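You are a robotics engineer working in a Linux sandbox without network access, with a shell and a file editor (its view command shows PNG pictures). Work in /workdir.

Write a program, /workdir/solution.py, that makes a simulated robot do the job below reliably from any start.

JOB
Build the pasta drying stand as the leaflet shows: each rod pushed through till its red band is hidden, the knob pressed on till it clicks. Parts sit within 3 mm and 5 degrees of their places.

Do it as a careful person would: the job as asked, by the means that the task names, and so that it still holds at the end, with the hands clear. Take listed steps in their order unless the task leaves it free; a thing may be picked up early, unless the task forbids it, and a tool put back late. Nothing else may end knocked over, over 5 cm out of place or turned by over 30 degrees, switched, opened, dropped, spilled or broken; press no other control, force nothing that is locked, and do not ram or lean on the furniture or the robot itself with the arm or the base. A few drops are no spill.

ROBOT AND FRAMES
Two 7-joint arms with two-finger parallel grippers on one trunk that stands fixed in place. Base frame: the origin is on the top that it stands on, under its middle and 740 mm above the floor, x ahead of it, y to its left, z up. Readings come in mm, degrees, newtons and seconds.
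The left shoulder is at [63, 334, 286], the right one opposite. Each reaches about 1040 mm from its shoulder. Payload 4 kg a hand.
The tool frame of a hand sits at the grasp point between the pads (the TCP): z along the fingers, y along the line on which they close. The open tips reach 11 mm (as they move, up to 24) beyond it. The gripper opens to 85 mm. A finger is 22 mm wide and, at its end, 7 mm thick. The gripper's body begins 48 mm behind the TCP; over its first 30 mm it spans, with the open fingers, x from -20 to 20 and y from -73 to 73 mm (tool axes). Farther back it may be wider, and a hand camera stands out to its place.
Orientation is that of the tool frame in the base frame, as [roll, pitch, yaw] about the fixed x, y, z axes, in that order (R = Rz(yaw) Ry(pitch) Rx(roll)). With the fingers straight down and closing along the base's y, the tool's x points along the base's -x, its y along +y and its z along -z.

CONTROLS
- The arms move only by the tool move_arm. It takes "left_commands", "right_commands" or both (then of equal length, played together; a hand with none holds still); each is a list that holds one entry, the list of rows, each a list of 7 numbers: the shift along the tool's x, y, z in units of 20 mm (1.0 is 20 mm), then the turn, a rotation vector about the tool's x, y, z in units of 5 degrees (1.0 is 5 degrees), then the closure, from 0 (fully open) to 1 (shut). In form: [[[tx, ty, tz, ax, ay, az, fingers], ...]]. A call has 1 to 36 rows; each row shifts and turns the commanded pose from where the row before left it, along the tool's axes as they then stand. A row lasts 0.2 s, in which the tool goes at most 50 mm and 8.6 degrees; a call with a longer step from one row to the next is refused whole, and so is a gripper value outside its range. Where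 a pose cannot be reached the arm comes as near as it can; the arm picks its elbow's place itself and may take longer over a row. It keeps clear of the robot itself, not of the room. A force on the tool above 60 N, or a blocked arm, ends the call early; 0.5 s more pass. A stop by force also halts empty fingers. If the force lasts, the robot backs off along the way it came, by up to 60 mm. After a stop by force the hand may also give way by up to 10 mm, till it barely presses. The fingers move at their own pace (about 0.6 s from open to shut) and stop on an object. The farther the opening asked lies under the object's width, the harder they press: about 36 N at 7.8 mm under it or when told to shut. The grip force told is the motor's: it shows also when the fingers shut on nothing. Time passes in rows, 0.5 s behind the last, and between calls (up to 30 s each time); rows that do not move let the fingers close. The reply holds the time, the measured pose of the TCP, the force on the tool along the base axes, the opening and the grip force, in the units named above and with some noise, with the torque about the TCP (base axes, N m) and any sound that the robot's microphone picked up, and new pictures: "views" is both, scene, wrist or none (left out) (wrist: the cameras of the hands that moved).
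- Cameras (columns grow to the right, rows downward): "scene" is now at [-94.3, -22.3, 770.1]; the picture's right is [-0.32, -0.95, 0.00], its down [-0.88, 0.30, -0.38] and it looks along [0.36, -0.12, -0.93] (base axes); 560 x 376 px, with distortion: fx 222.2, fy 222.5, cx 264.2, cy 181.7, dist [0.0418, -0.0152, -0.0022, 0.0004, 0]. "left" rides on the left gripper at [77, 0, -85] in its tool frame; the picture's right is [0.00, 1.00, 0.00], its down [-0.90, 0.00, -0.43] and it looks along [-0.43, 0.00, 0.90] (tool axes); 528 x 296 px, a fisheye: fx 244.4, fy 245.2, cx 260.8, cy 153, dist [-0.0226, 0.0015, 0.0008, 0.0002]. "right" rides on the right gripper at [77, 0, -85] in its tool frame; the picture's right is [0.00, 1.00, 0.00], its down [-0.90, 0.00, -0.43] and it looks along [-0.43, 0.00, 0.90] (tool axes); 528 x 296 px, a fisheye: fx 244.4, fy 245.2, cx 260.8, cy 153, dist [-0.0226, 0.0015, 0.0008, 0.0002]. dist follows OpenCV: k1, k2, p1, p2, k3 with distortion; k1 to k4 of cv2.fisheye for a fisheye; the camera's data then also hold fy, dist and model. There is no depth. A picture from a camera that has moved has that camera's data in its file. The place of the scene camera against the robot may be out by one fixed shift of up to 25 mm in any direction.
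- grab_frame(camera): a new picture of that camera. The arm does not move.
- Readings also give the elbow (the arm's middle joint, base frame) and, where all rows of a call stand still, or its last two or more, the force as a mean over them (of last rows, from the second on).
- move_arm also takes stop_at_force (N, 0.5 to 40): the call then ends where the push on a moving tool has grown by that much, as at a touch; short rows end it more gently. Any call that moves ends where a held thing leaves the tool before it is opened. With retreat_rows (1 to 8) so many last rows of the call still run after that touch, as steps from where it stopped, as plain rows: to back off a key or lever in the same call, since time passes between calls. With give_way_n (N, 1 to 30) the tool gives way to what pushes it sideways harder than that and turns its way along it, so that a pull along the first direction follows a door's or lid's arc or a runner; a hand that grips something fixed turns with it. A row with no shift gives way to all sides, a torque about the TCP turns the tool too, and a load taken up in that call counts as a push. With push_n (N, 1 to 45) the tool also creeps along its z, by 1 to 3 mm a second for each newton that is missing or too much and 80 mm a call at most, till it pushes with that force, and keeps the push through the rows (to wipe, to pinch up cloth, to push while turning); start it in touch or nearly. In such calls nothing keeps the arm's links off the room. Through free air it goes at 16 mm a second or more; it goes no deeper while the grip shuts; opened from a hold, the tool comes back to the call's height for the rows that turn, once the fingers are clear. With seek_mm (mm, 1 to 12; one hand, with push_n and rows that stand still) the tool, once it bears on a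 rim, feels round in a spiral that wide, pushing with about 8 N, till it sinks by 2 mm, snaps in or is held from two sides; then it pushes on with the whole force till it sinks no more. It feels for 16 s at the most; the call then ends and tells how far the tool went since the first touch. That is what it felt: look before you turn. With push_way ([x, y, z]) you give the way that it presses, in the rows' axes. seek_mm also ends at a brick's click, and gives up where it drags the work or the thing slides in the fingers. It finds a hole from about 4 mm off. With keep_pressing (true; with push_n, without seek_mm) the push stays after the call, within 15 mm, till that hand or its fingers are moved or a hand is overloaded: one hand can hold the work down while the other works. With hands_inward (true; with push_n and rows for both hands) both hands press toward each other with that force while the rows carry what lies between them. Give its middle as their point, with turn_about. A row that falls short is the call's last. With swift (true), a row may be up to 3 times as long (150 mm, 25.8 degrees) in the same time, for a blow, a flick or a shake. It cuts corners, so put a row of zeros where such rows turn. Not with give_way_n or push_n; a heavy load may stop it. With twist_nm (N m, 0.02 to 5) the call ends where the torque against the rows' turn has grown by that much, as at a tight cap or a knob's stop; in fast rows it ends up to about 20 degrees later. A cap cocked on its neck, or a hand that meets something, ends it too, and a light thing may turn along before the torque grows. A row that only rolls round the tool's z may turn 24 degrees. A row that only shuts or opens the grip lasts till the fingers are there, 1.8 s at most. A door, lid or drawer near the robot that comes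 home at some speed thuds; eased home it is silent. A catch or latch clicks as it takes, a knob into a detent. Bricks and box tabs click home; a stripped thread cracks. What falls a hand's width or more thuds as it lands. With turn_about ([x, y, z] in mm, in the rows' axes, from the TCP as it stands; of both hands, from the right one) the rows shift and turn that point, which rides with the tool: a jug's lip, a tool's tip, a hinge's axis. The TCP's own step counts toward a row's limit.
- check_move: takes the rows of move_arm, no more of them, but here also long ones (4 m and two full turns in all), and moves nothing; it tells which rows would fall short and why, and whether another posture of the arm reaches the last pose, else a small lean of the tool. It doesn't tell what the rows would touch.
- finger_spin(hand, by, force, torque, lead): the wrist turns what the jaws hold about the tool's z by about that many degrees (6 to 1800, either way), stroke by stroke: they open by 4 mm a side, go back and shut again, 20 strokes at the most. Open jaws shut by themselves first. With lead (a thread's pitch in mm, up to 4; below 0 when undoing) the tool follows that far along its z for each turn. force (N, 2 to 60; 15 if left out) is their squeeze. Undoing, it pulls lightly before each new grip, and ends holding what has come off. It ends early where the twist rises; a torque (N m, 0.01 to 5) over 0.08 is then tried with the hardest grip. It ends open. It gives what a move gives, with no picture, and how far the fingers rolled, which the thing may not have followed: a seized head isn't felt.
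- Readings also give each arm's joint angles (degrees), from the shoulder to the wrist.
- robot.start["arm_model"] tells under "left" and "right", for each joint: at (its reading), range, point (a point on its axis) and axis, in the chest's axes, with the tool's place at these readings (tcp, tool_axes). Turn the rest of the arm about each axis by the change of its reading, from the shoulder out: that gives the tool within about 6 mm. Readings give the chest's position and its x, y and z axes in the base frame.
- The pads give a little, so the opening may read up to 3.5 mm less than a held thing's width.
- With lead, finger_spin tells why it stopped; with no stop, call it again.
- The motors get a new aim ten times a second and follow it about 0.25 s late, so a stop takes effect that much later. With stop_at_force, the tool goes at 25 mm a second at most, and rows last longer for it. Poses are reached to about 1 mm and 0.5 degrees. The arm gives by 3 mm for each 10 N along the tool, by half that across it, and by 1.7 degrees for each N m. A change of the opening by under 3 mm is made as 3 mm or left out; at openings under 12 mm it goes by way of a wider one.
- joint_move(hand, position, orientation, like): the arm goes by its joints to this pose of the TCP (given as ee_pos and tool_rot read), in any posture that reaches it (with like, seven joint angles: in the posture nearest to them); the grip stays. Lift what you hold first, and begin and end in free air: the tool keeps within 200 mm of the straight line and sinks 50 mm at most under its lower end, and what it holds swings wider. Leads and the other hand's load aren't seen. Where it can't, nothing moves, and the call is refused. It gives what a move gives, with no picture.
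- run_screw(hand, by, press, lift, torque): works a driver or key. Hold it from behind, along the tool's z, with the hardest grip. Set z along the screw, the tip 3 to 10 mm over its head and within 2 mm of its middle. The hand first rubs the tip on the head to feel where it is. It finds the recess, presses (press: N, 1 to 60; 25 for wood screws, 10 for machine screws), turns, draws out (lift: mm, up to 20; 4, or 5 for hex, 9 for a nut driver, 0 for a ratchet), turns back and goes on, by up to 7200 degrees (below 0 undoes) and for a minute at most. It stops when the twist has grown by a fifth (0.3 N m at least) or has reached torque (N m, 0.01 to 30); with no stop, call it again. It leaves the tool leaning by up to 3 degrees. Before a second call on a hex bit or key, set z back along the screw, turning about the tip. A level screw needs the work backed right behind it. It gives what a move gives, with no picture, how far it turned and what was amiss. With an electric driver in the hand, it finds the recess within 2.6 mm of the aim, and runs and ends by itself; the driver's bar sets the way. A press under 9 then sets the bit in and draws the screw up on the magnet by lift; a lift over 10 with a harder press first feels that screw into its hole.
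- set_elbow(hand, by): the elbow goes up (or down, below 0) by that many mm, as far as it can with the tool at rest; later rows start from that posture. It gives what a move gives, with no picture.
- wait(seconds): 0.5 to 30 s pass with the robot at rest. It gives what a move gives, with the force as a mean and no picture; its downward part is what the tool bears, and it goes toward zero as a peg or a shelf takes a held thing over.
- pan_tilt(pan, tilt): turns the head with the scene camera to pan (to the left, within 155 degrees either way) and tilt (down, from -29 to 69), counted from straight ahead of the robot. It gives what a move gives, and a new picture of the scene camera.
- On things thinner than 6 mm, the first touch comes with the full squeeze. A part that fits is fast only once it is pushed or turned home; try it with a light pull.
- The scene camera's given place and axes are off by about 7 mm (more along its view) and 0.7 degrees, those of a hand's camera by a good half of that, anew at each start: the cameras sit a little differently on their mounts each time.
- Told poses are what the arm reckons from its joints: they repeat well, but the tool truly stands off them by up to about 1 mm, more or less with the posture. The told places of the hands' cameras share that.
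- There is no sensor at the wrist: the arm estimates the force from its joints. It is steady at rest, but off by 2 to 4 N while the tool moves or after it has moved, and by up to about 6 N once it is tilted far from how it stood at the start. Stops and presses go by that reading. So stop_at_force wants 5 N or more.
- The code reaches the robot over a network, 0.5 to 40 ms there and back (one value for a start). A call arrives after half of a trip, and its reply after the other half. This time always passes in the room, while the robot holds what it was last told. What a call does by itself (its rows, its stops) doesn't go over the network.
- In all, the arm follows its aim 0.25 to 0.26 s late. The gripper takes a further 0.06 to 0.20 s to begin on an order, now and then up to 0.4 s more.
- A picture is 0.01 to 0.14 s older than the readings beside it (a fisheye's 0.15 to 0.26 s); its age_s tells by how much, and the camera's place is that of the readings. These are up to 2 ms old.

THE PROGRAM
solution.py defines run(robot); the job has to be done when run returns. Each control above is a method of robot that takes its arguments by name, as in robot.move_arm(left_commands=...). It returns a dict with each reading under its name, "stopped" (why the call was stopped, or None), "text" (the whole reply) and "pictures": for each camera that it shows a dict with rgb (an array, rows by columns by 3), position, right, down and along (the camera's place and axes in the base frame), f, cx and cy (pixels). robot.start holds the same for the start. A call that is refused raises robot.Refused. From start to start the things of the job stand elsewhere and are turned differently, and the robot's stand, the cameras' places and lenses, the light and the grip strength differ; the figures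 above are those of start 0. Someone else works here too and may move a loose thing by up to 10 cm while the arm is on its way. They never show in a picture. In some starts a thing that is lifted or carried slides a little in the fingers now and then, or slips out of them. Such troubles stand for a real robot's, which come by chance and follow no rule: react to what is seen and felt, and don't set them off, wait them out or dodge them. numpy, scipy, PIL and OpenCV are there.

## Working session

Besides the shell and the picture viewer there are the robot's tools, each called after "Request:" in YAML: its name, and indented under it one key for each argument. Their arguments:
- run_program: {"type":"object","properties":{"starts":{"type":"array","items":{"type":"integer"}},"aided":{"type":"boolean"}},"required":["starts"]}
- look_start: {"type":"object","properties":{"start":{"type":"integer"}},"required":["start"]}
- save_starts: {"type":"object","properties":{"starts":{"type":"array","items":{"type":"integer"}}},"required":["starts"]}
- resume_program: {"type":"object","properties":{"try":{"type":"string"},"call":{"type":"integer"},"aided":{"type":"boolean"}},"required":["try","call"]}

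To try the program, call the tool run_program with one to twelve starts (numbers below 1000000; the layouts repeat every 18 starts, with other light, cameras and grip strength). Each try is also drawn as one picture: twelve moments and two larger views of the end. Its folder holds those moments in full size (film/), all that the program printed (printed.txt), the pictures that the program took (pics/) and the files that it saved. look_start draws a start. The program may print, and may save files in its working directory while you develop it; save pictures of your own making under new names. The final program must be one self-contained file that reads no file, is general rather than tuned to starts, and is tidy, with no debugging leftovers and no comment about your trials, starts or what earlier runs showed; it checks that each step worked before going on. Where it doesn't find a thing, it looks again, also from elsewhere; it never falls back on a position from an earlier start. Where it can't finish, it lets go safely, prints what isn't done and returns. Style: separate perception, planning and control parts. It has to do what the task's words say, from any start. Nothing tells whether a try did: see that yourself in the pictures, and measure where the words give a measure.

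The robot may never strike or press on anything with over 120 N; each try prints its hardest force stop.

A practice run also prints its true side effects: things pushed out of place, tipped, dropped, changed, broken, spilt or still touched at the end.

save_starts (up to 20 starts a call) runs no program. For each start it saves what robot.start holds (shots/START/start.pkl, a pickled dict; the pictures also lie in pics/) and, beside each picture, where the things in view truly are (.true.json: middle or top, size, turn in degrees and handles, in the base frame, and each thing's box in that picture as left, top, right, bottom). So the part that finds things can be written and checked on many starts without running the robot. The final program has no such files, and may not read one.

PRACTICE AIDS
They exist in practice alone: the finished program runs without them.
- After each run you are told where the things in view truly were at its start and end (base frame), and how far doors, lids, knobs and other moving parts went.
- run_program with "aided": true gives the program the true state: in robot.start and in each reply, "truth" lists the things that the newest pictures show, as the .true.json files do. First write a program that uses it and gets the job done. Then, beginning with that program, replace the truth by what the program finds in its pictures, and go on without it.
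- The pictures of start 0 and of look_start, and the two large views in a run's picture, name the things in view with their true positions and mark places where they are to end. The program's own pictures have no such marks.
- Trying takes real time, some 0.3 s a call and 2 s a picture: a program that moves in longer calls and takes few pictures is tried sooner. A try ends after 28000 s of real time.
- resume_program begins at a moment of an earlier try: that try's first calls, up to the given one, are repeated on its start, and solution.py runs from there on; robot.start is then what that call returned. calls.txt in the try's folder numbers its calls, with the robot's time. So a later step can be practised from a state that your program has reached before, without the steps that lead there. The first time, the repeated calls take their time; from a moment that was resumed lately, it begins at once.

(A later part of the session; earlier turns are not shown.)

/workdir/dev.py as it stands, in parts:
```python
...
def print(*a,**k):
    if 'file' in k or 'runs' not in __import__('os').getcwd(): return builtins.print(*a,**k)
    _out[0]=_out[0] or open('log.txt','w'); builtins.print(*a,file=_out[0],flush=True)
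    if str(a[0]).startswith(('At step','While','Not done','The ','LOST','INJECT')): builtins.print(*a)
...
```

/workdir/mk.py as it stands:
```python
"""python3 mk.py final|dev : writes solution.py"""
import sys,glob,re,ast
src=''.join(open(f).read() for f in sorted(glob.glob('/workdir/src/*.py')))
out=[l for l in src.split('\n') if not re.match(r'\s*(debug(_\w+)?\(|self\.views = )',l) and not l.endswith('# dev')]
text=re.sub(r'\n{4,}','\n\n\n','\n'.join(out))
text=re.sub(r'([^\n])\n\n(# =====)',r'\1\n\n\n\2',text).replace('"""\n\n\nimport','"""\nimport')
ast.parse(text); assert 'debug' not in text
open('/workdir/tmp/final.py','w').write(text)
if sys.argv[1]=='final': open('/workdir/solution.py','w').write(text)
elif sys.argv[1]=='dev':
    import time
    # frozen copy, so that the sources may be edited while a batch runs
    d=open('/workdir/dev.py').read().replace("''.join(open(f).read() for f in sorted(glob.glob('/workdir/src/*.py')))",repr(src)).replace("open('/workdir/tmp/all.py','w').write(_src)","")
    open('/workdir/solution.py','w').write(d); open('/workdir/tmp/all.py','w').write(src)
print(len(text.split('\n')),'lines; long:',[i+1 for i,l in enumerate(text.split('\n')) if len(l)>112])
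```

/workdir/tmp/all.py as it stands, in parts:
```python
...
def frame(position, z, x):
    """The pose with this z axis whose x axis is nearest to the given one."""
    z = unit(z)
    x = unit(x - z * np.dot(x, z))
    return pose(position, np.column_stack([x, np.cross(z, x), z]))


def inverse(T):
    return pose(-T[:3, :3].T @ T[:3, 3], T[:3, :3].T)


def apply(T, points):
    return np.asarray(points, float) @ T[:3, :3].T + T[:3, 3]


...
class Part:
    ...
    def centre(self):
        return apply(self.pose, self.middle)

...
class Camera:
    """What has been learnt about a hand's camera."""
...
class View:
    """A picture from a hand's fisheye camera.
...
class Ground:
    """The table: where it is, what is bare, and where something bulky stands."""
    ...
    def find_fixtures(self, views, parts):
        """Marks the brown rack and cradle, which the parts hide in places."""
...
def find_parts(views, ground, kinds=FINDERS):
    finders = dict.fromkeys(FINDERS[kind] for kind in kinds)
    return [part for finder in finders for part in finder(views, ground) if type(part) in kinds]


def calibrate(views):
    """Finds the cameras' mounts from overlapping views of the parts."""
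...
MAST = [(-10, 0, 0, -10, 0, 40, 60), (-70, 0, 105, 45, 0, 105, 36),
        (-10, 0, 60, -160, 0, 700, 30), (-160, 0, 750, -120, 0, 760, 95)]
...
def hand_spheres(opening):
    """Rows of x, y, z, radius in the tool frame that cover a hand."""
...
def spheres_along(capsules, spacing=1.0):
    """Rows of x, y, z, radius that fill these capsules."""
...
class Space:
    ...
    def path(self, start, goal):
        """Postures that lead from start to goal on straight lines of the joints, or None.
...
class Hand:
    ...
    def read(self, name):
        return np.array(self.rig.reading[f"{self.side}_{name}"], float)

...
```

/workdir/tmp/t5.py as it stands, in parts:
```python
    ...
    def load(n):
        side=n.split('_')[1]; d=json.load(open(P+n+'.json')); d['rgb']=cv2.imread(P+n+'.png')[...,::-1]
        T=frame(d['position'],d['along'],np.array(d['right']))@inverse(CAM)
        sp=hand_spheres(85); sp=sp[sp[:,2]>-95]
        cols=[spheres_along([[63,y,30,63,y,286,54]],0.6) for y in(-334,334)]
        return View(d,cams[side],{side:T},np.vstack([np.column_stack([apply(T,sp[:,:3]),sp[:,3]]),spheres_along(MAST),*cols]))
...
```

```bash
cd /workdir; cat > tmp/t22.py <<'E'
exec(open('/workdir/dev.py').read())
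import json,os
CAM=frame([77,0,-85],[-0.43,0,0.90],np.array([0,1.,0]))
for run in sys.argv[1:]:
    fs=sorted((f for f in glob.glob(f'runs/{run}/pics/*t.png') if not os.path.basename(f).startswith('000')),key=lambda f:int(os.path.basename(f).split('_')[0]))[:6]
    cams={s:Camera(s) for s in ('left','right')}; views=[]
    for f in fs:
        p=json.load(open(f[:-4]+'.json')); p['rgb']=cv2.imread(f)[...,::-1]; side=f.split('_')[-1][:-4]
        tool=frame(p['position'],p['along'],np.array(p['right']))@inverse(CAM); h=hand_spheres(85); h=h[h[:,2]>-95]
        sc=np.vstack([np.column_stack([apply(tool,h[:,:3]),h[:,3]]),spheres_along(MAST),spheres_along([[63,y,30,63,y,286,54] for y in (-334,334)],0.6)])
        views.append(View(p,cams[side],{'left':tool,'right':tool},sc))
    calibrate(views); g=Ground(views); g.find_fixtures(views,[])
    print(run,[(p.name[:5],*p.centre.round().astype(int).tolist(),round(float(p.rating),2)) for p in find_parts(views,g)])
E
export OMP_NUM_THREADS=1; (python3 tmp/t22.py 064_start411 > tmp/a.txt 2>&1 &); time python3 tmp/t22.py 064_start409; sleep 2; cat tmp/a.txt; python3 mk.py final
```

```text
064_start409 [('lower', 177, 73, 15, 0.79), ('upper', 407, 104, 15, 0.87), ('post', 268, 411, 24, 0.88), ('rod', 225, -511, 7, 0.96), ('rod', 274, -348, 17, 0.95), ('rod', 274, -290, 17, 0.95), ('rod', 274, -377, 18, 0.94), ('rod', 274, -261, 17, 0.93), ('rod', 274, -232, 17, 0.92), ('rod', 275, -138, 7, 0.91), ('rod', 274, -204, 17, 0.9), ('rod', 274, -407, 18, 0.88), ('knob', 349, 480, 17, 0.86)]
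064_start411 [('upper', 256, 34, 15, 0.87), ('lower', 308, -296, 15, 0.9), ('post', 269, 210, 26, 0.89), ('rod', 274, -433, 18, 0.97), ('rod', 274, -404, 18, 0.97), ('rod', 274, -492, 19, 0.97), ('rod', 274, -548, 19, 0.97), ('rod', 273, -577, 17, 0.96), ('rod', 274, -463, 18, 0.95), ('rod', 274, -375, 18, 0.94), ('rod', 273, -608, 16, 0.94), ('rod', 208, -700, 8, 0.93), ('knob', 324, -136, 17, 0.98)]
2882 lines; long: []
real	0m48.728s
user	0m36.080s
sys	0m1.116s
```

Request:
run_program:
  starts: [409,420,421,422,423,424,425,426,427,428,429,430]

```text
start 409: the program ran to its end; ended at 1109 s after 626 calls; force stops 0; side effects: none; picture: runs/065_start409/film.png
truly, at the start (base frame, mm): lower foot bar middle [178.0, 75.0, 15.0], turned -73.0 degrees; upper foot bar middle [408.0, 107.0, 15.0], turned -75.0 degrees; drilled post middle [269.0, 412.0, 27.0], turned 90.0 degrees; drying rod middle [275.0, -407.0, 18.0], turned 180.0 degrees; drying rod middle [275.0, -377.0, 18.0], turned 180.0 degrees; drying rod middle [275.0, -348.0, 18.0], turned 180.0 degrees; drying rod middle [225.0, -510.0, 6.0], turned -160.0 degrees; drying rod middle [275.0, -291.0, 18.0], turned 180.0 degrees; drying rod middle [275.0, -262.0, 18.0], turned 180.0 degrees; drying rod middle [275.0, -233.0, 18.0], turned 180.0 degrees; drying rod middle [275.0, -204.0, 18.0], turned 180.0 degrees; drying rod middle [275.0, -138.0, 6.0], turned 4.0 degrees; acorn knob middle [351.0, 479.0, 17.0], turned -51.0 degrees
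truly, at the end (base frame, mm): lower foot bar middle [298.0, 21.0, 15.0], turned -51.0 degrees; upper foot bar middle [298.0, 21.0, 15.0], turned 38.0 degrees; drilled post middle [298.0, 21.0, 174.0], turned -53.0 degrees; drying rod middle [297.0, 22.0, 291.0], turned 87.0 degrees; drying rod middle [298.0, 21.0, 271.0], turned 68.0 degrees; drying rod middle [298.0, 21.0, 251.0], turned 47.0 degrees; drying rod middle [297.0, 21.0, 311.0], turned 107.0 degrees; drying rod middle [298.0, 21.0, 231.0], turned 28.0 degrees; drying rod middle [298.0, 21.0, 211.0], turned 9.0 degrees; drying rod middle [297.0, 21.0, 191.0], turned -12.0 degrees; drying rod middle [298.0, 21.0, 171.0], turned -32.0 degrees; drying rod middle [297.0, 21.0, 151.0], turned 127.0 degrees; acorn knob middle [298.0, 21.0, 353.0], turned 51.0 degrees
At step 12: the fingers missed the rod.
At step 13: the left arm has no free path to [307.  21. 421.].
The stand is built.

start 420: the program ran to its end; ended at 901 s after 542 calls; force stops 0; side effects: none; picture: runs/065_start420/film.png
truly, at the start (base frame, mm): lower foot bar middle [193.0, -135.0, 15.0], turned 160.0 degrees; upper foot bar middle [276.0, 126.0, 15.0], turned 172.0 degrees; drilled post middle [219.0, 212.0, 27.0], turned 90.0 degrees; drying rod middle [225.0, -607.0, 18.0], turned 180.0 degrees; drying rod middle [225.0, -577.0, 18.0], turned 180.0 degrees; drying rod middle [225.0, -548.0, 18.0], turned 180.0 degrees; drying rod middle [225.0, -519.0, 18.0], turned 180.0 degrees; drying rod middle [241.0, -695.0, 6.0], turned -5.0 degrees; drying rod middle [225.0, -462.0, 18.0], turned 180.0 degrees; drying rod middle [225.0, -433.0, 18.0], turned 180.0 degrees; drying rod middle [225.0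, -404.0, 18.0], turned 180.0 degrees; drying rod middle [242.0, -245.0, 6.0], turned -2.0 degrees; acorn knob middle [165.0, -21.0, 17.0], turned 155.0 degrees
truly, at the end (base frame, mm): lower foot bar middle [275.0, -84.0, 15.0], turned 122.0 degrees; upper foot bar middle [275.0, -85.0, 15.0], turned -148.0 degrees; drilled post middle [275.0, -85.0, 174.0], turned -59.0 degrees; drying rod middle [275.0, -84.0, 291.0], turned 81.0 degrees; drying rod middle [276.0, -84.0, 271.0], turned 61.0 degrees; drying rod middle [276.0, -84.0, 251.0], turned 41.0 degrees; drying rod middle [276.0, -85.0, 231.0], turned 21.0 degrees; drying rod middle [274.0, -84.0, 311.0], turned -80.0 degrees; drying rod middle [276.0, -85.0, 211.0], turned 1.0 degrees; drying rod middle [275.0, -84.0, 191.0], turned -19.0 degrees; drying rod middle [275.0, -85.0, 171.0], turned -39.0 degrees; drying rod middle [276.0, -84.0, 151.0], turned 121.0 degrees; acorn knob middle [275.0, -85.0, 353.0], turned 62.0 degrees
The stand is built.

start 421: the program ran to its end; ended at 988 s after 600 calls; force stops 0; side effects: none; picture: runs/065_start421/film.png
truly, at the start (base frame, mm): lower foot bar middle [171.0, -208.0, 15.0], turned 102.0 degrees; upper foot bar middle [212.0, 32.0, 15.0], turned -16.0 degrees; drilled post middle [219.0, 162.0, 27.0], turned 90.0 degrees; drying rod middle [247.0, -717.0, 6.0], turned 11.0 degrees; drying rod middle [225.0, -627.0, 18.0], turned 180.0 degrees; drying rod middle [225.0, -598.0, 18.0], turned 180.0 degrees; drying rod middle [225.0, -569.0, 18.0], turned 180.0 degrees; drying rod middle [225.0, -541.0, 18.0], turned 180.0 degrees; drying rod middle [225.0, -512.0, 18.0], turned 180.0 degrees; drying rod middle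 [225.0, -483.0, 18.0], turned 180.0 degrees; drying rod middle [225.0, -454.0, 18.0], turned 180.0 degrees; drying rod middle [225.0, -425.0, 18.0], turned 180.0 degrees; acorn knob middle [303.0, -194.0, 17.0], turned -13.0 degrees
truly, at the end (base frame, mm): lower foot bar middle [271.0, -105.0, 15.0], turned 119.0 degrees; upper foot bar middle [271.0, -105.0, 15.0], turned 29.0 degrees; drilled post middle [271.0, -105.0, 174.0], turned -63.0 degrees; drying rod middle [270.0, -105.0, 311.0], turned -83.0 degrees; drying rod middle [272.0, -105.0, 291.0], turned 77.0 degrees; drying rod middle [272.0, -105.0, 271.0], turned 57.0 degrees; drying rod middle [272.0, -106.0, 251.0], turned 37.0 degrees; drying rod middle [271.0, -105.0, 231.0], turned 18.0 degrees; drying rod middle [271.0, -105.0, 211.0], turned -3.0 degrees; drying rod middle [272.0, -105.0, 191.0], turned -22.0 degrees; drying rod middle [271.0, -105.0, 171.0], turned -41.0 degrees; drying rod middle [271.0, -105.0, 151.0], turned -62.0 degrees; acorn knob middle [271.0, -105.0, 353.0], turned -44.0 degrees; brood frame middle [135.0, 711.0, 65.0], turned 90.0 degrees
The stand is built.

start 422: the program ran to its end; ended at 946 s after 561 calls; force stops 0; side effects: none; picture: runs/065_start422/film.png
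truly, at the start (base frame, mm): lower foot bar middle [165.0, -232.0, 15.0], turned -1.0 degrees; upper foot bar middle [236.0, -2.0, 15.0], turned 134.0 degrees; drilled post middle [269.0, 162.0, 27.0], turned 90.0 degrees; drying rod middle [275.0, -657.0, 18.0], turned 180.0 degrees; drying rod middle [275.0, -627.0, 18.0], turned 180.0 degrees; drying rod middle [260.0, -754.0, 6.0], turned -153.0 degrees; drying rod middle [275.0, -569.0, 18.0], turned 180.0 degrees; drying rod middle [275.0, -541.0, 18.0], turned 180.0 degrees; drying rod middle [275.0, -512.0, 18.0], turned 180.0 degrees; drying rod middle [275.0, -483.0, 18.0], turned 180.0 degrees; drying rod middle [275.0, -454.0, 18.0], turned 180.0 degrees; drying rod middle [293.0, -356.0, 6.0], turned 3.0 degrees; acorn knob middle [360.0, -150.0, 17.0], turned 90.0 degrees
truly, at the end (base frame, mm): lower foot bar middle [328.0, -191.0, 15.0], turned 99.0 degrees; upper foot bar middle [328.0, -191.0, 15.0], turned -171.0 degrees; drilled post middle [328.0, -191.0, 174.0], turned -83.0 degrees; drying rod middle [328.0, -191.0, 291.0], turned 58.0 degrees; drying rod middle [328.0, -192.0, 271.0], turned 37.0 degrees; drying rod middle [329.0, -191.0, 311.0], turned -103.0 degrees; drying rod middle [328.0, -192.0, 251.0], turned 17.0 degrees; drying rod middle [328.0, -191.0, 231.0], turned -2.0 degrees; drying rod middle [328.0, -191.0, 211.0], turned -22.0 degrees; drying rod middle [328.0, -191.0, 191.0], turned -43.0 degrees; drying rod middle [328.0, -191.0, 171.0], turned -63.0 degrees; drying rod middle [328.0, -191.0, 151.0], turned 97.0 degrees; acorn knob middle [328.0, -191.0, 353.0], turned -22.0 degrees
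The stand is built.

start 423: the program ran to its end; ended at 1168 s after 669 calls; force stops 0; side effects: none; picture: runs/065_start423/film.png
truly, at the start (base frame, mm): lower foot bar middle [232.0, 39.0, 15.0], turned -23.0 degrees; upper foot bar middle [314.0, 290.0, 15.0], turned -178.0 degrees; drilled post middle [269.0, 412.0, 27.0], turned 90.0 degrees; drying rod middle [252.0, -533.0, 6.0], turned -159.0 degrees; drying rod middle [184.0, -91.0, 6.0], turned -168.0 degrees; drying rod middle [275.0, -348.0, 18.0], turned 180.0 degrees; drying rod middle [275.0, -319.0, 18.0], turned 180.0 degrees; drying rod middle [275.0, -291.0, 18.0], turned 180.0 degrees; drying rod middle [275.0, -262.0, 18.0], turned 180.0 degrees; drying rod middle [275.0, -233.0, 18.0], turned 180.0 degrees; drying rod middle [275.0, -204.0, 18.0], turned 180.0 degrees; drying rod middle [275.0, -175.0, 18.0], turned 180.0 degrees; acorn knob middle [278.0, 203.0, 17.0], turned 99.0 degrees
truly, at the end (base frame, mm): lower foot bar middle [292.0, -19.0, 15.0], turned -51.0 degrees; upper foot bar middle [292.0, -19.0, 15.0], turned 39.0 degrees; drilled post middle [291.0, -19.0, 174.0], turned -53.0 degrees; drying rod middle [291.0, -20.0, 311.0], turned 107.0 degrees; drying rod middle [291.0, -19.0, 291.0], turned 88.0 degrees; drying rod middle [292.0, -20.0, 271.0], turned 67.0 degrees; drying rod middle [292.0, -20.0, 251.0], turned 47.0 degrees; drying rod middle [291.0, -19.0, 231.0], turned 29.0 degrees; drying rod middle [292.0, -19.0, 211.0], turned 8.0 degrees; drying rod middle [291.0, -19.0, 191.0], turned -13.0 degrees; drying rod middle [291.0, -19.0, 171.0], turned -33.0 degrees; drying rod middle [291.0, -19.0, 151.0], turned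 -52.0 degrees; acorn knob middle [291.0, -19.0, 353.0], turned -2.0 degrees
At step 1: the left arm was stopped on its way (stopped in row 6 (left hand): the held thing left the tool; the commanded pose is now the measured one).
At step 1: the left arm was stopped on its way (stopped in row 22 (left hand): the held thing left the tool; the commanded pose is now the measured one).
At step 6: the rod did not come along.
The stand is built.

start 424: the program ran to its end; ended at 1065 s after 602 calls; force stops 0; side effects: none; picture: runs/065_start424/film.png
truly, at the start (base frame, mm): lower foot bar middle [359.0, -249.0, 15.0], turned 102.0 degrees; upper foot bar middle [181.0, 78.0, 15.0], turned 180.0 degrees; drilled post middle [219.0, 162.0, 27.0], turned 90.0 degrees; drying rod middle [225.0, -657.0, 18.0], turned 180.0 degrees; drying rod middle [126.0, -745.0, 6.0], turned -19.0 degrees; drying rod middle [225.0, -598.0, 18.0], turned 180.0 degrees; drying rod middle [225.0, -569.0, 18.0], turned 180.0 degrees; drying rod middle [225.0, -541.0, 18.0], turned 180.0 degrees; drying rod middle [225.0, -512.0, 18.0], turned 180.0 degrees; drying rod middle [64.0, -168.0, 6.0], turned -34.0 degrees; drying rod middle [247.0, -239.0, 6.0], turned -88.0 degrees; drying rod middle [225.0, -425.0, 18.0], turned 180.0 degrees; acorn knob middle [317.0, -68.0, 17.0], turned -120.0 degrees
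truly, at the end (base frame, mm): lower foot bar middle [280.0, -83.0, 15.0], turned 123.0 degrees; upper foot bar middle [280.0, -84.0, 15.0], turned 33.0 degrees; drilled post middle [280.0, -84.0, 174.0], turned -59.0 degrees; drying rod middle [279.0, -83.0, 291.0], turned 81.0 degrees; drying rod middle [281.0, -83.0, 311.0], turned -79.0 degrees; drying rod middle [280.0, -83.0, 271.0], turned 63.0 degrees; drying rod middle [280.0, -84.0, 251.0], turned 42.0 degrees; drying rod middle [280.0, -83.0, 231.0], turned 21.0 degrees; drying rod middle [281.0, -83.0, 211.0], turned 2.0 degrees; drying rod middle [280.0, -85.0, 151.0], turned 121.0 degrees; drying rod middle [280.0, -84.0, 191.0], turned -19.0 degrees; drying rod middle [280.0, -83.0, 171.0], turned -38.0 degrees; acorn knob middle [280.0, -84.0, 353.0], turned 42.0 degrees; brood frame middle [135.0, 711.0, 65.0], turned 90.0 degrees
At step 1: the rod is not where it was.
The stand is built.

start 425: the program ran to its end; ended at 955 s after 567 calls; force stops 0; side effects: none; picture: runs/065_start425/film.png
truly, at the start (base frame, mm): lower foot bar middle [77.0, -161.0, 15.0], turned 31.0 degrees; upper foot bar middle [196.0, 37.0, 15.0], turned -4.0 degrees; drilled post middle [219.0, 162.0, 27.0], turned 90.0 degrees; drying rod middle [245.0, -739.0, 6.0], turned 167.0 degrees; drying rod middle [201.0, -657.0, 18.0], turned 0.0 degrees; drying rod middle [225.0, -598.0, 18.0], turned 180.0 degrees; drying rod middle [225.0, -569.0, 18.0], turned 180.0 degrees; drying rod middle [225.0, -541.0, 18.0], turned 180.0 degrees; drying rod middle [225.0, -512.0, 18.0], turned 180.0 degrees; drying rod middle [225.0, -483.0, 18.0], turned 180.0 degrees; drying rod middle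 [225.0, -454.0, 18.0], turned 180.0 degrees; drying rod middle [225.0, -425.0, 18.0], turned 180.0 degrees; acorn knob middle [239.0, -367.0, 17.0], turned -92.0 degrees
truly, at the end (base frame, mm): lower foot bar middle [277.0, -93.0, 15.0], turned 126.0 degrees; upper foot bar middle [278.0, -93.0, 15.0], turned 36.0 degrees; drilled post middle [277.0, -93.0, 174.0], turned -56.0 degrees; drying rod middle [277.0, -93.0, 291.0], turned 84.0 degrees; drying rod middle [278.0, -93.0, 311.0], turned 104.0 degrees; drying rod middle [278.0, -93.0, 271.0], turned 64.0 degrees; drying rod middle [278.0, -92.0, 251.0], turned 44.0 degrees; drying rod middle [277.0, -92.0, 231.0], turned 25.0 degrees; drying rod middle [278.0, -92.0, 211.0], turned 5.0 degrees; drying rod middle [278.0, -92.0, 191.0], turned -15.0 degrees; drying rod middle [278.0, -93.0, 171.0], turned -35.0 degrees; drying rod middle [278.0, -93.0, 151.0], turned -56.0 degrees; acorn knob middle [277.0, -93.0, 353.0], turned -36.0 degrees; brood frame middle [135.0, 711.0, 65.0], turned 90.0 degrees
At step 1: the fingers missed the lower foot bar.
The stand is built.

start 426: the program ran to its end; ended at 2159 s after 911 calls; force stops 0; side effects: ps knob on the floor; picture: runs/065_start426/film.png
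truly, at the start (base frame, mm): lower foot bar middle [104.0, -227.0, 15.0], turned 2.0 degrees; upper foot bar middle [288.0, -36.0, 15.0], turned -119.0 degrees; drilled post middle [219.0, 162.0, 27.0], turned 90.0 degrees; drying rod middle [228.0, -733.0, 6.0], turned -173.0 degrees; drying rod middle [225.0, -626.0, 18.0], turned -180.0 degrees; drying rod middle [225.0, -597.0, 18.0], turned -180.0 degrees; drying rod middle [225.0, -568.0, 18.0], turned -180.0 degrees; drying rod middle [225.0, -541.0, 18.0], turned 180.0 degrees; drying rod middle [225.0, -512.0, 18.0], turned 180.0 degrees; drying rod middle [225.0, -483.0, 18.0], turned 180.0 degrees; drying rod middle [225.0, -454.0, 18.0], turned 180.0 degrees; drying rod middle [225.0, -425.0, 18.0], turned 180.0 degrees; acorn knob middle [357.0, -311.0, 17.0], turned -39.0 degrees
truly, at the end (base frame, mm): lower foot bar middle [279.0, -73.0, 15.0], turned 122.0 degrees; upper foot bar middle [279.0, -73.0, 15.0], turned 32.0 degrees; drilled post middle [279.0, -73.0, 174.0], turned -60.0 degrees; drying rod middle [280.0, -73.0, 311.0], turned 100.0 degrees; drying rod middle [280.0, -73.0, 291.0], turned 81.0 degrees; drying rod middle [280.0, -73.0, 271.0], turned 60.0 degrees; drying rod middle [279.0, -74.0, 251.0], turned 40.0 degrees; drying rod middle [280.0, -74.0, 231.0], turned 20.0 degrees; drying rod middle [279.0, -73.0, 211.0], turned 1.0 degrees; drying rod middle [279.0, -73.0, 191.0], turned -19.0 degrees; drying rod middle [280.0, -73.0, 171.0], turned -39.0 degrees; drying rod middle [279.0, -73.0, 151.0], turned -59.0 degrees; brood frame middle [135.0, 711.0, 65.0], turned 90.0 degrees
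At step 13: the left arm was stopped on its way (stopped in row 23 (left hand): the held thing left the tool; the commanded pose is now the measured one).
At step 13: the knob cannot be found.
At step 13: the knob cannot be found.
At step 13: the knob cannot be found.
At step 13: the knob cannot be found.
At step 13: the knob is not where it was.
At step 13: the knob cannot be found.
At step 13: the knob cannot be found.
At step 13: the knob cannot be found.
At step 13: the knob cannot be found.
At step 13: the knob cannot be found.
At step 13: the knob cannot be found.
At step 13: the left arm has no free path to [ 138. -404.  117.].
Not done: knob: 1 of 1 not fitted; the knob has not clicked.

start 427: the program ran to its end; ended at 932 s after 550 calls; force stops 0; side effects: none; picture: runs/065_start427/film.png
truly, at the start (base frame, mm): lower foot bar middle [178.0, 75.0, 15.0], turned -73.0 degrees; upper foot bar middle [408.0, 107.0, 15.0], turned -75.0 degrees; drilled post middle [269.0, 412.0, 27.0], turned 90.0 degrees; drying rod middle [275.0, -407.0, 18.0], turned 180.0 degrees; drying rod middle [275.0, -377.0, 18.0], turned 180.0 degrees; drying rod middle [275.0, -348.0, 18.0], turned 180.0 degrees; drying rod middle [225.0, -510.0, 6.0], turned -160.0 degrees; drying rod middle [275.0, -291.0, 18.0], turned 180.0 degrees; drying rod middle [275.0, -262.0, 18.0], turned 180.0 degrees; drying rod middle [275.0, -233.0, 18.0], turned 180.0 degrees; drying rod middle [275.0, -204.0, 18.0], turned 180.0 degrees; drying rod middle [275.0, -138.0, 6.0], turned 4.0 degrees; acorn knob middle [351.0, 479.0, 17.0], turned -51.0 degrees
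truly, at the end (base frame, mm): lower foot bar middle [300.0, 20.0, 15.0], turned -49.0 degrees; upper foot bar middle [300.0, 20.0, 15.0], turned 41.0 degrees; drilled post middle [300.0, 20.0, 174.0], turned -51.0 degrees; drying rod middle [300.0, 20.0, 291.0], turned 90.0 degrees; drying rod middle [301.0, 19.0, 271.0], turned 69.0 degrees; drying rod middle [300.0, 19.0, 251.0], turned 49.0 degrees; drying rod middle [300.0, 19.0, 311.0], turned 109.0 degrees; drying rod middle [301.0, 20.0, 231.0], turned 30.0 degrees; drying rod middle [300.0, 20.0, 211.0], turned 11.0 degrees; drying rod middle [300.0, 20.0, 191.0], turned -10.0 degrees; drying rod middle [300.0, 20.0, 171.0], turned -29.0 degrees; drying rod middle [301.0, 20.0, 151.0], turned 130.0 degrees; acorn knob middle [300.0, 20.0, 353.0], turned 17.0 degrees
The stand is built.

start 428: the program ran to its end; ended at 972 s after 584 calls; force stops 0; side effects: none; picture: runs/065_start428/film.png
truly, at the start (base frame, mm): lower foot bar middle [182.0, -241.0, 15.0], turned 107.0 degrees; upper foot bar middle [273.0, 92.0, 15.0], turned 4.0 degrees; drilled post middle [219.0, 162.0, 27.0], turned 90.0 degrees; drying rod middle [108.0, -761.0, 6.0], turned -177.0 degrees; drying rod middle [225.0, -627.0, 18.0], turned 180.0 degrees; drying rod middle [225.0, -598.0, 18.0], turned 180.0 degrees; drying rod middle [225.0, -569.0, 18.0], turned 180.0 degrees; drying rod middle [225.0, -541.0, 18.0], turned 180.0 degrees; drying rod middle [225.0, -512.0, 18.0], turned 180.0 degrees; drying rod middle [338.0, -193.0, 6.0], turned 106.0 degrees; drying rod middle [225.0, -454.0, 18.0], turned 180.0 degrees; drying rod middle [225.0, -425.0, 18.0], turned 180.0 degrees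; acorn knob middle [94.0, -44.0, 17.0], turned -131.0 degrees
truly, at the end (base frame, mm): lower foot bar middle [280.0, -188.0, 15.0], turned 106.0 degrees; upper foot bar middle [281.0, -188.0, 15.0], turned 16.0 degrees; drilled post middle [280.0, -188.0, 174.0], turned -76.0 degrees; drying rod middle [280.0, -187.0, 311.0], turned 84.0 degrees; drying rod middle [281.0, -187.0, 291.0], turned 64.0 degrees; drying rod middle [282.0, -187.0, 271.0], turned 45.0 degrees; drying rod middle [281.0, -189.0, 251.0], turned 25.0 degrees; drying rod middle [281.0, -188.0, 231.0], turned 5.0 degrees; drying rod middle [281.0, -188.0, 211.0], turned -15.0 degrees; drying rod middle [280.0, -190.0, 151.0], turned 105.0 degrees; drying rod middle [281.0, -188.0, 191.0], turned -35.0 degrees; drying rod middle [281.0, -189.0, 171.0], turned -55.0 degrees; acorn knob middle [280.0, -188.0, 353.0], turned -57.0 degrees; brood frame middle [135.0, 711.0, 65.0], turned 90.0 degrees
The stand is built.

start 429: the program ran to its end; ended at 1018 s after 608 calls; force stops 0; side effects: none; picture: runs/065_start429/film.png
truly, at the start (base frame, mm): lower foot bar middle [308.0, -295.0, 15.0], turned -4.0 degrees; upper foot bar middle [256.0, 36.0, 15.0], turned 142.0 degrees; drilled post middle [269.0, 212.0, 27.0], turned 90.0 degrees; drying rod middle [275.0, -607.0, 18.0], turned 180.0 degrees; drying rod middle [275.0, -577.0, 18.0], turned 180.0 degrees; drying rod middle [275.0, -548.0, 18.0], turned 180.0 degrees; drying rod middle [209.0, -699.0, 6.0], turned -5.0 degrees; drying rod middle [275.0, -491.0, 18.0], turned 180.0 degrees; drying rod middle [275.0, -462.0, 18.0], turned 180.0 degrees; drying rod middle [275.0, -433.0, 18.0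], turned 180.0 degrees; drying rod middle [275.0, -404.0, 18.0], turned 180.0 degrees; drying rod middle [275.0, -375.0, 18.0], turned 180.0 degrees; acorn knob middle [328.0, -134.0, 17.0], turned 28.0 degrees
truly, at the end (base frame, mm): lower foot bar middle [311.0, -155.0, 15.0], turned -73.0 degrees; upper foot bar middle [311.0, -155.0, 15.0], turned -163.0 degrees; drilled post middle [311.0, -155.0, 174.0], turned -75.0 degrees; drying rod middle [312.0, -154.0, 291.0], turned 66.0 degrees; drying rod middle [312.0, -154.0, 271.0], turned 45.0 degrees; drying rod middle [311.0, -155.0, 251.0], turned 25.0 degrees; drying rod middle [312.0, -155.0, 311.0], turned 85.0 degrees; drying rod middle [311.0, -154.0, 231.0], turned 6.0 degrees; drying rod middle [312.0, -155.0, 211.0], turned -15.0 degrees; drying rod middle [311.0, -154.0, 191.0], turned -35.0 degrees; drying rod middle [311.0, -155.0, 171.0], turned -55.0 degrees; drying rod middle [311.0, -154.0, 151.0], turned -74.0 degrees; acorn knob middle [311.0, -155.0, 353.0], turned 3.0 degrees
At step 11: the rod does not lie in the fingers as it should.
While putting a part back: the right arm was stopped on its way (stopped in row 11 (right hand): the held thing left the tool; the commanded pose is now the measured one).
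The stand is built.

start 430: the program ran to its end; ended at 1064 s after 627 calls; force stops 0; side effects: none; picture: runs/065_start430/film.png
truly, at the start (base frame, mm): lower foot bar middle [156.0, -182.0, 15.0], turned -92.0 degrees; upper foot bar middle [236.0, 31.0, 15.0], turned 176.0 degrees; drilled post middle [219.0, 162.0, 27.0], turned 90.0 degrees; drying rod middle [225.0, -657.0, 18.0], turned 180.0 degrees; drying rod middle [225.0, -627.0, 18.0], turned 180.0 degrees; drying rod middle [225.0, -598.0, 18.0], turned 180.0 degrees; drying rod middle [225.0, -569.0, 18.0], turned 180.0 degrees; drying rod middle [244.0, -765.0, 6.0], turned -160.0 degrees; drying rod middle [225.0, -512.0, 18.0], turned 180.0 degrees; drying rod middle [225.0, -483.0, 18.0], turned 180.0 degrees; drying rod middle [225.0, -454.0, 18.0], turned 180.0 degrees; drying rod middle [244.0, -250.0, 6.0], turned 80.0 degrees; acorn knob middle [314.0, -101.0, 17.0], turned -71.0 degrees; leaflet middle [-136.0, -609.0, 133.0], turned 110.0 degrees
truly, at the end (base frame, mm): lower foot bar middle [279.0, -97.0, 15.0], turned -61.0 degrees; upper foot bar middle [279.0, -97.0, 15.0], turned -151.0 degrees; drilled post middle [279.0, -97.0, 174.0], turned -63.0 degrees; drying rod middle [279.0, -97.0, 271.0], turned 58.0 degrees; drying rod middle [280.0, -97.0, 251.0], turned 37.0 degrees; drying rod middle [280.0, -97.0, 231.0], turned 18.0 degrees; drying rod middle [279.0, -97.0, 211.0], turned -2.0 degrees; drying rod middle [278.0, -96.0, 291.0], turned 77.0 degrees; drying rod middle [279.0, -96.0, 191.0], turned -22.0 degrees; drying rod middle [279.0, -96.0, 311.0], turned 99.0 degrees; drying rod middle [279.0, -96.0, 171.0], turned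 -41.0 degrees; drying rod middle [279.0, -97.0, 151.0], turned 118.0 degrees; acorn knob middle [279.0, -97.0, 353.0], turned -45.0 degrees; brood frame middle [135.0, 711.0, 65.0], turned 90.0 degrees
At step 6: the right arm was stopped on its way (stopped in row 10 (right hand): the held thing left the tool; the commanded pose is now the measured one).
The stand is built.
```

```bash
cd /workdir; cmp solution.py runs/065_start430/solution.py && echo "same file as run 065"; cp solution.py tmp/final_v12.py; rm -rf src_v12; cp -r src src_v12; ls runs/065_start426/film runs/065_start421/film; grep -n -i "open(\|pickle\|debug\|truth\|start [0-9]" solution.py | head
python3 - <<'E'
import cv2,numpy as np,glob
ims=[]
for n in [409]+list(range(420,431)):
    im=cv2.imread(f'/workdir/runs/065_start{n}/film.png')[600:,20:620].copy()
    cv2.putText(im,str(n),(5,25),0,0.9,(255,255,255),2); ims.append(im)
cv2.imwrite('/workdir/tmp/m.png',np.vstack([np.hstack(ims[i:i+3]) for i in range(0,12,3)]))
E
```

```text
same file as run 065
runs/065_start421/film:
00_0s.png
01_63s.png
02_90s.png
03_151s.png
04_200s.png
05_258s.png
06_328s.png
07_409s.png
08_509s.png
09_672s.png
10_831s.png
11_988s.png

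runs/065_start426/film:
00_0s.png
01_84s.png
02_133s.png
03_240s.png
04_370s.png
05_508s.png
06_774s.png
07_1012s.png
08_1251s.png
09_1564s.png
10_1833s.png
11_2159s.png
```

View /workdir/tmp/m.png

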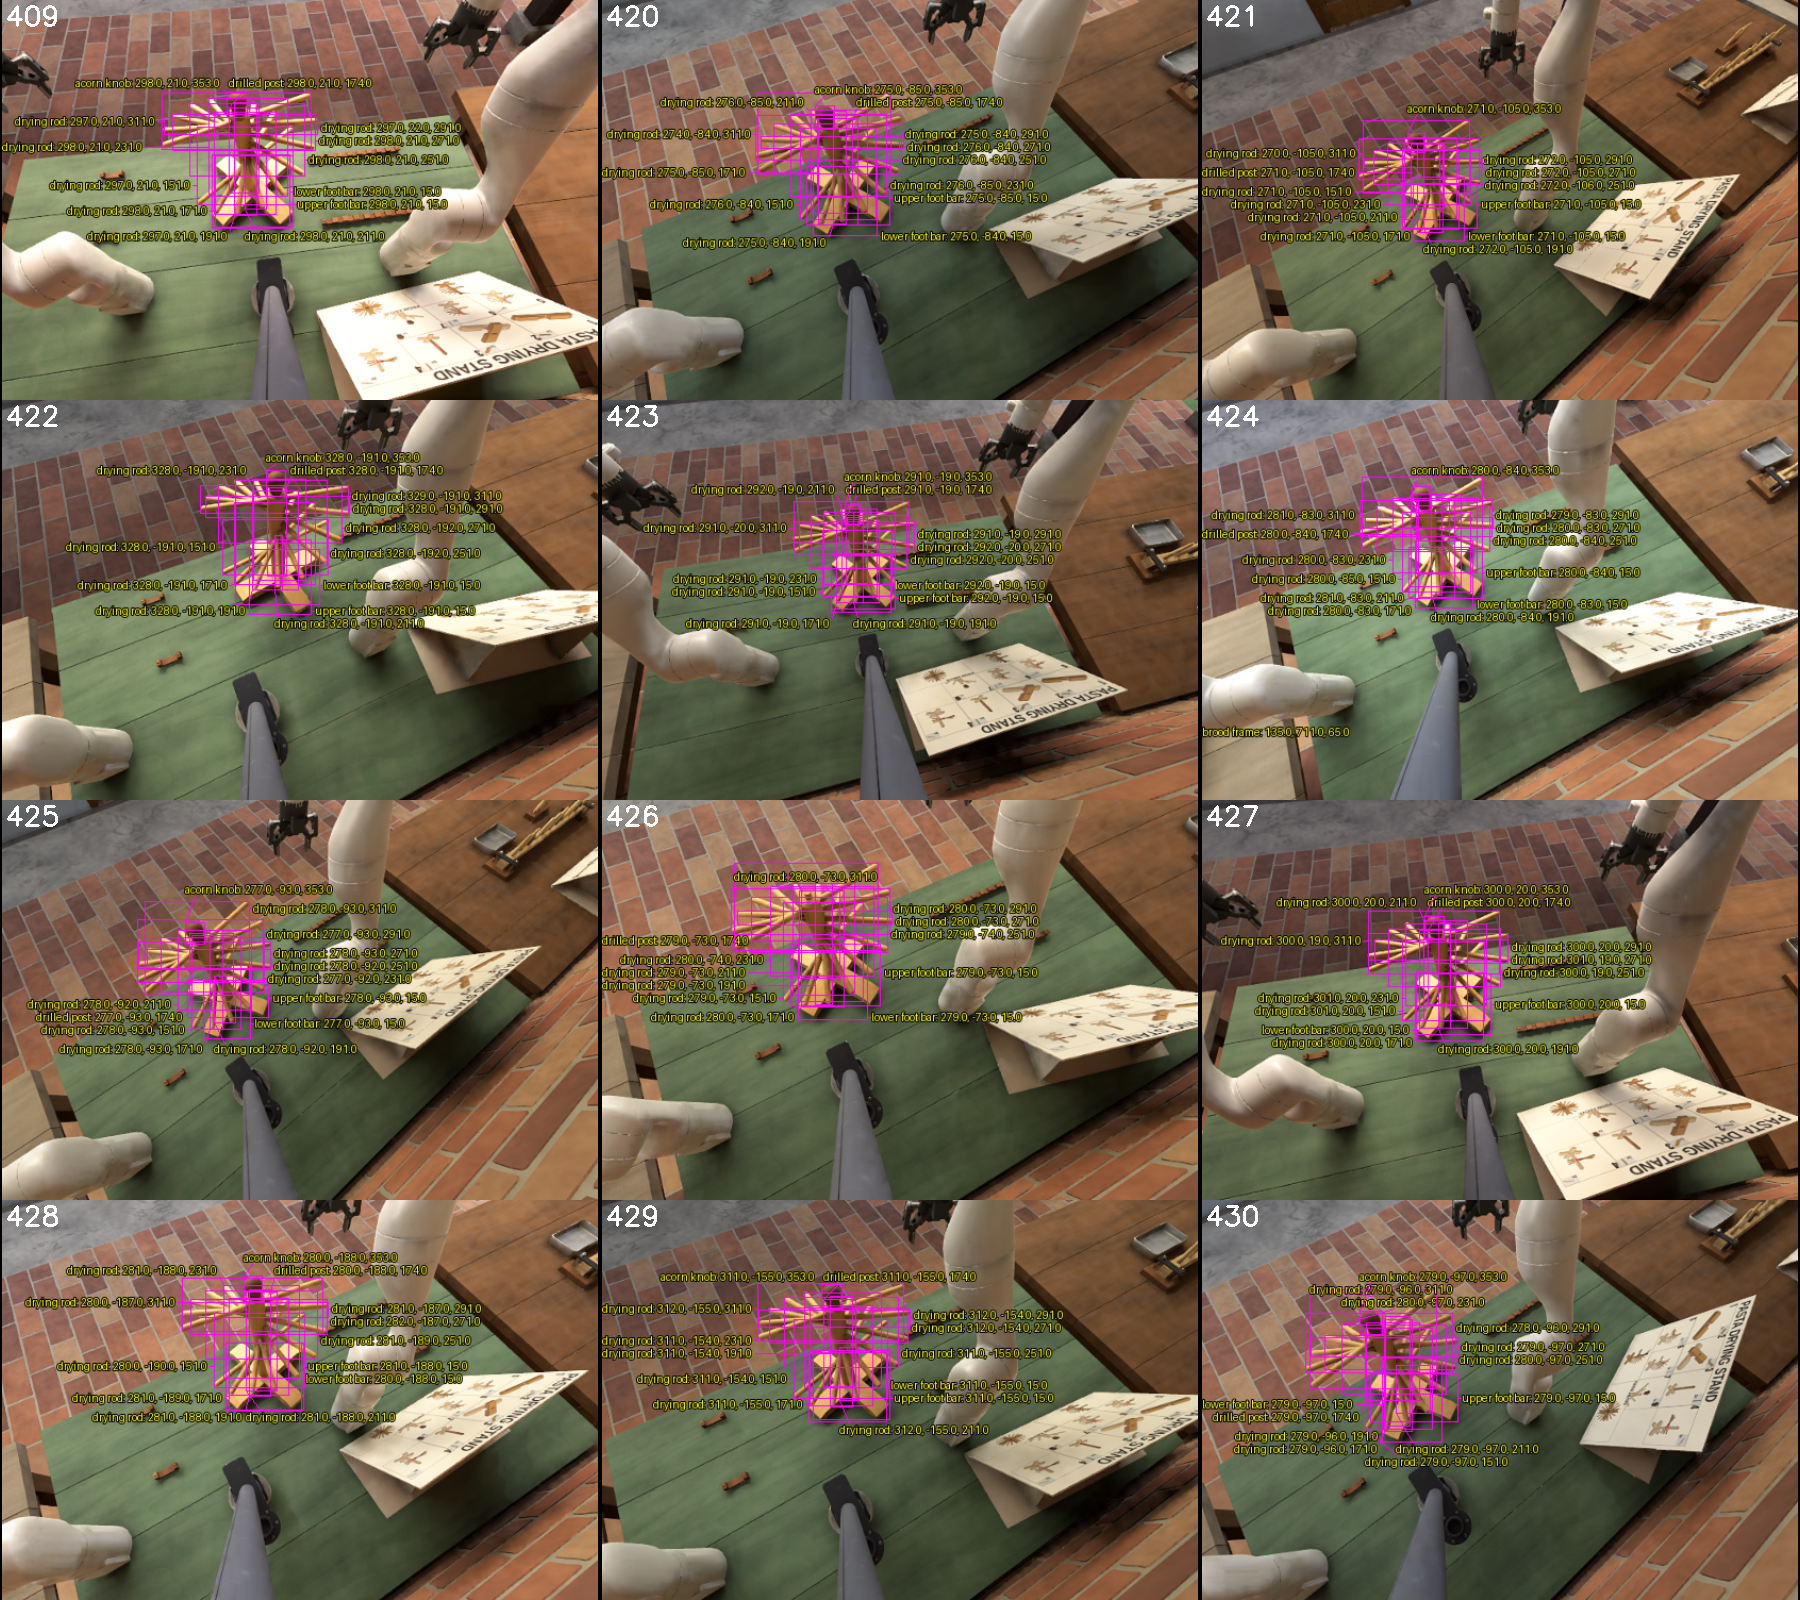

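View /workdir/runs/065_start426/film.png

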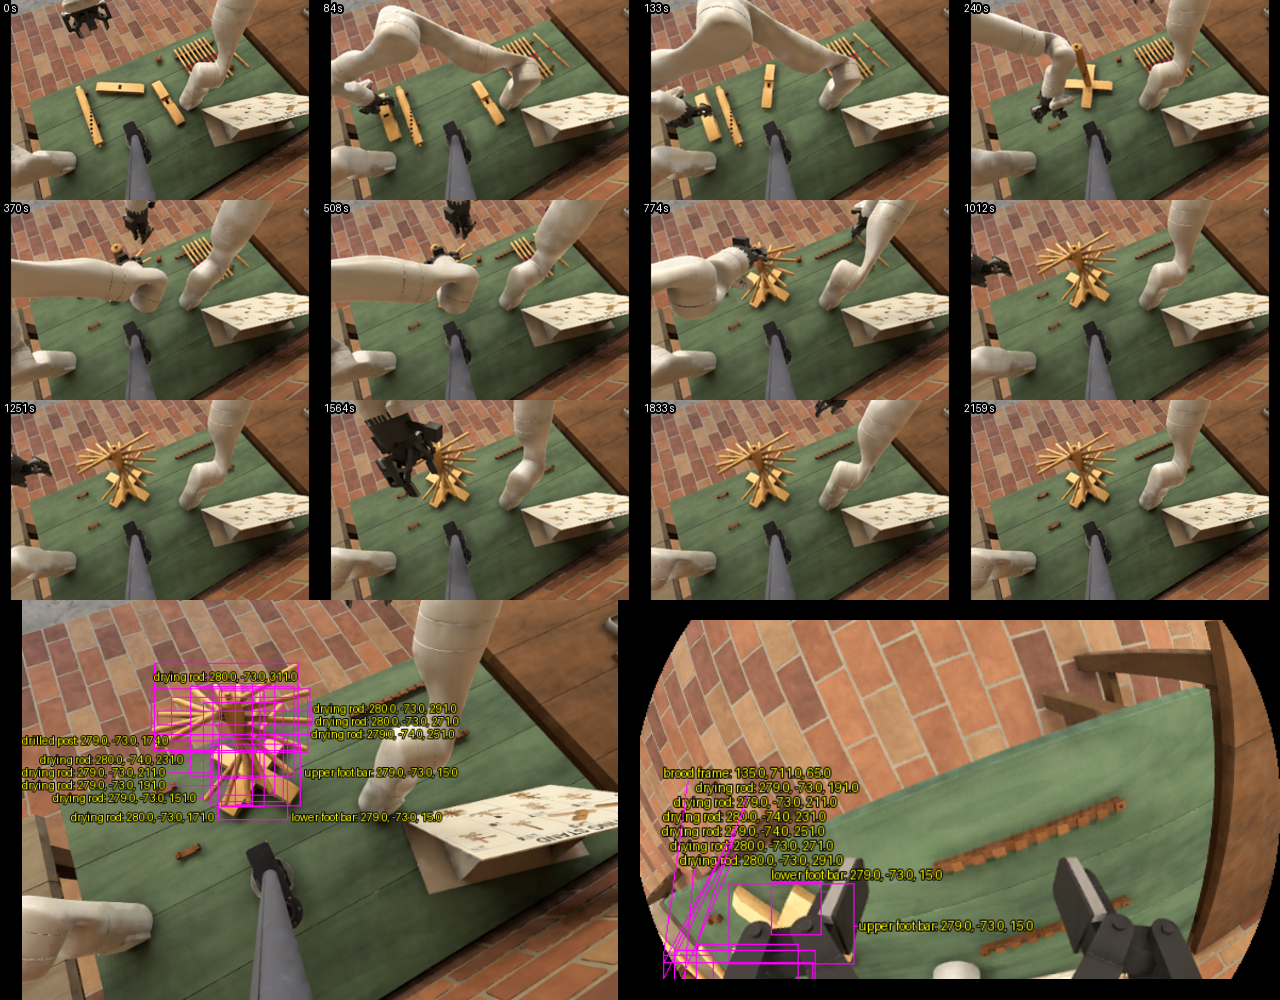

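```bash
cd /workdir; python3 - <<'E'
import cv2,numpy as np,glob,os
ims=[]
for n in [409]+list(range(420,431)):
    f=sorted(glob.glob(f'runs/065_start{n}/film/11_*.png'))[0]
    im=cv2.imread(f); h,w=im.shape[:2]
    im=cv2.resize(im[int(.13*h):int(.68*h),int(.17*w):int(.62*w)],(480,392),interpolation=cv2.INTER_CUBIC)
    cv2.putText(im,str(n),(5,25),0,0.9,(255,255,255),2); ims.append(im)
cv2.imwrite('tmp/m.png',np.vstack([np.hstack(ims[i:i+4]) for i in range(0,12,4)]))
E
python3 -m py_compile solution.py && echo ok; grep -n "^import\|^from\|^def run" solution.py
```

```text
ok
4:from the bottom up, knob.  Lengths are in mm and angles in degrees; a pose is a
13:import collections
14:import contextlib
15:import copy
16:import functools
17:import itertools
19:import cv2
20:import numpy as np
21:from scipy import linalg, ndimage
22:from scipy.spatial.transform import Rotation
2876:def run(robot):
```

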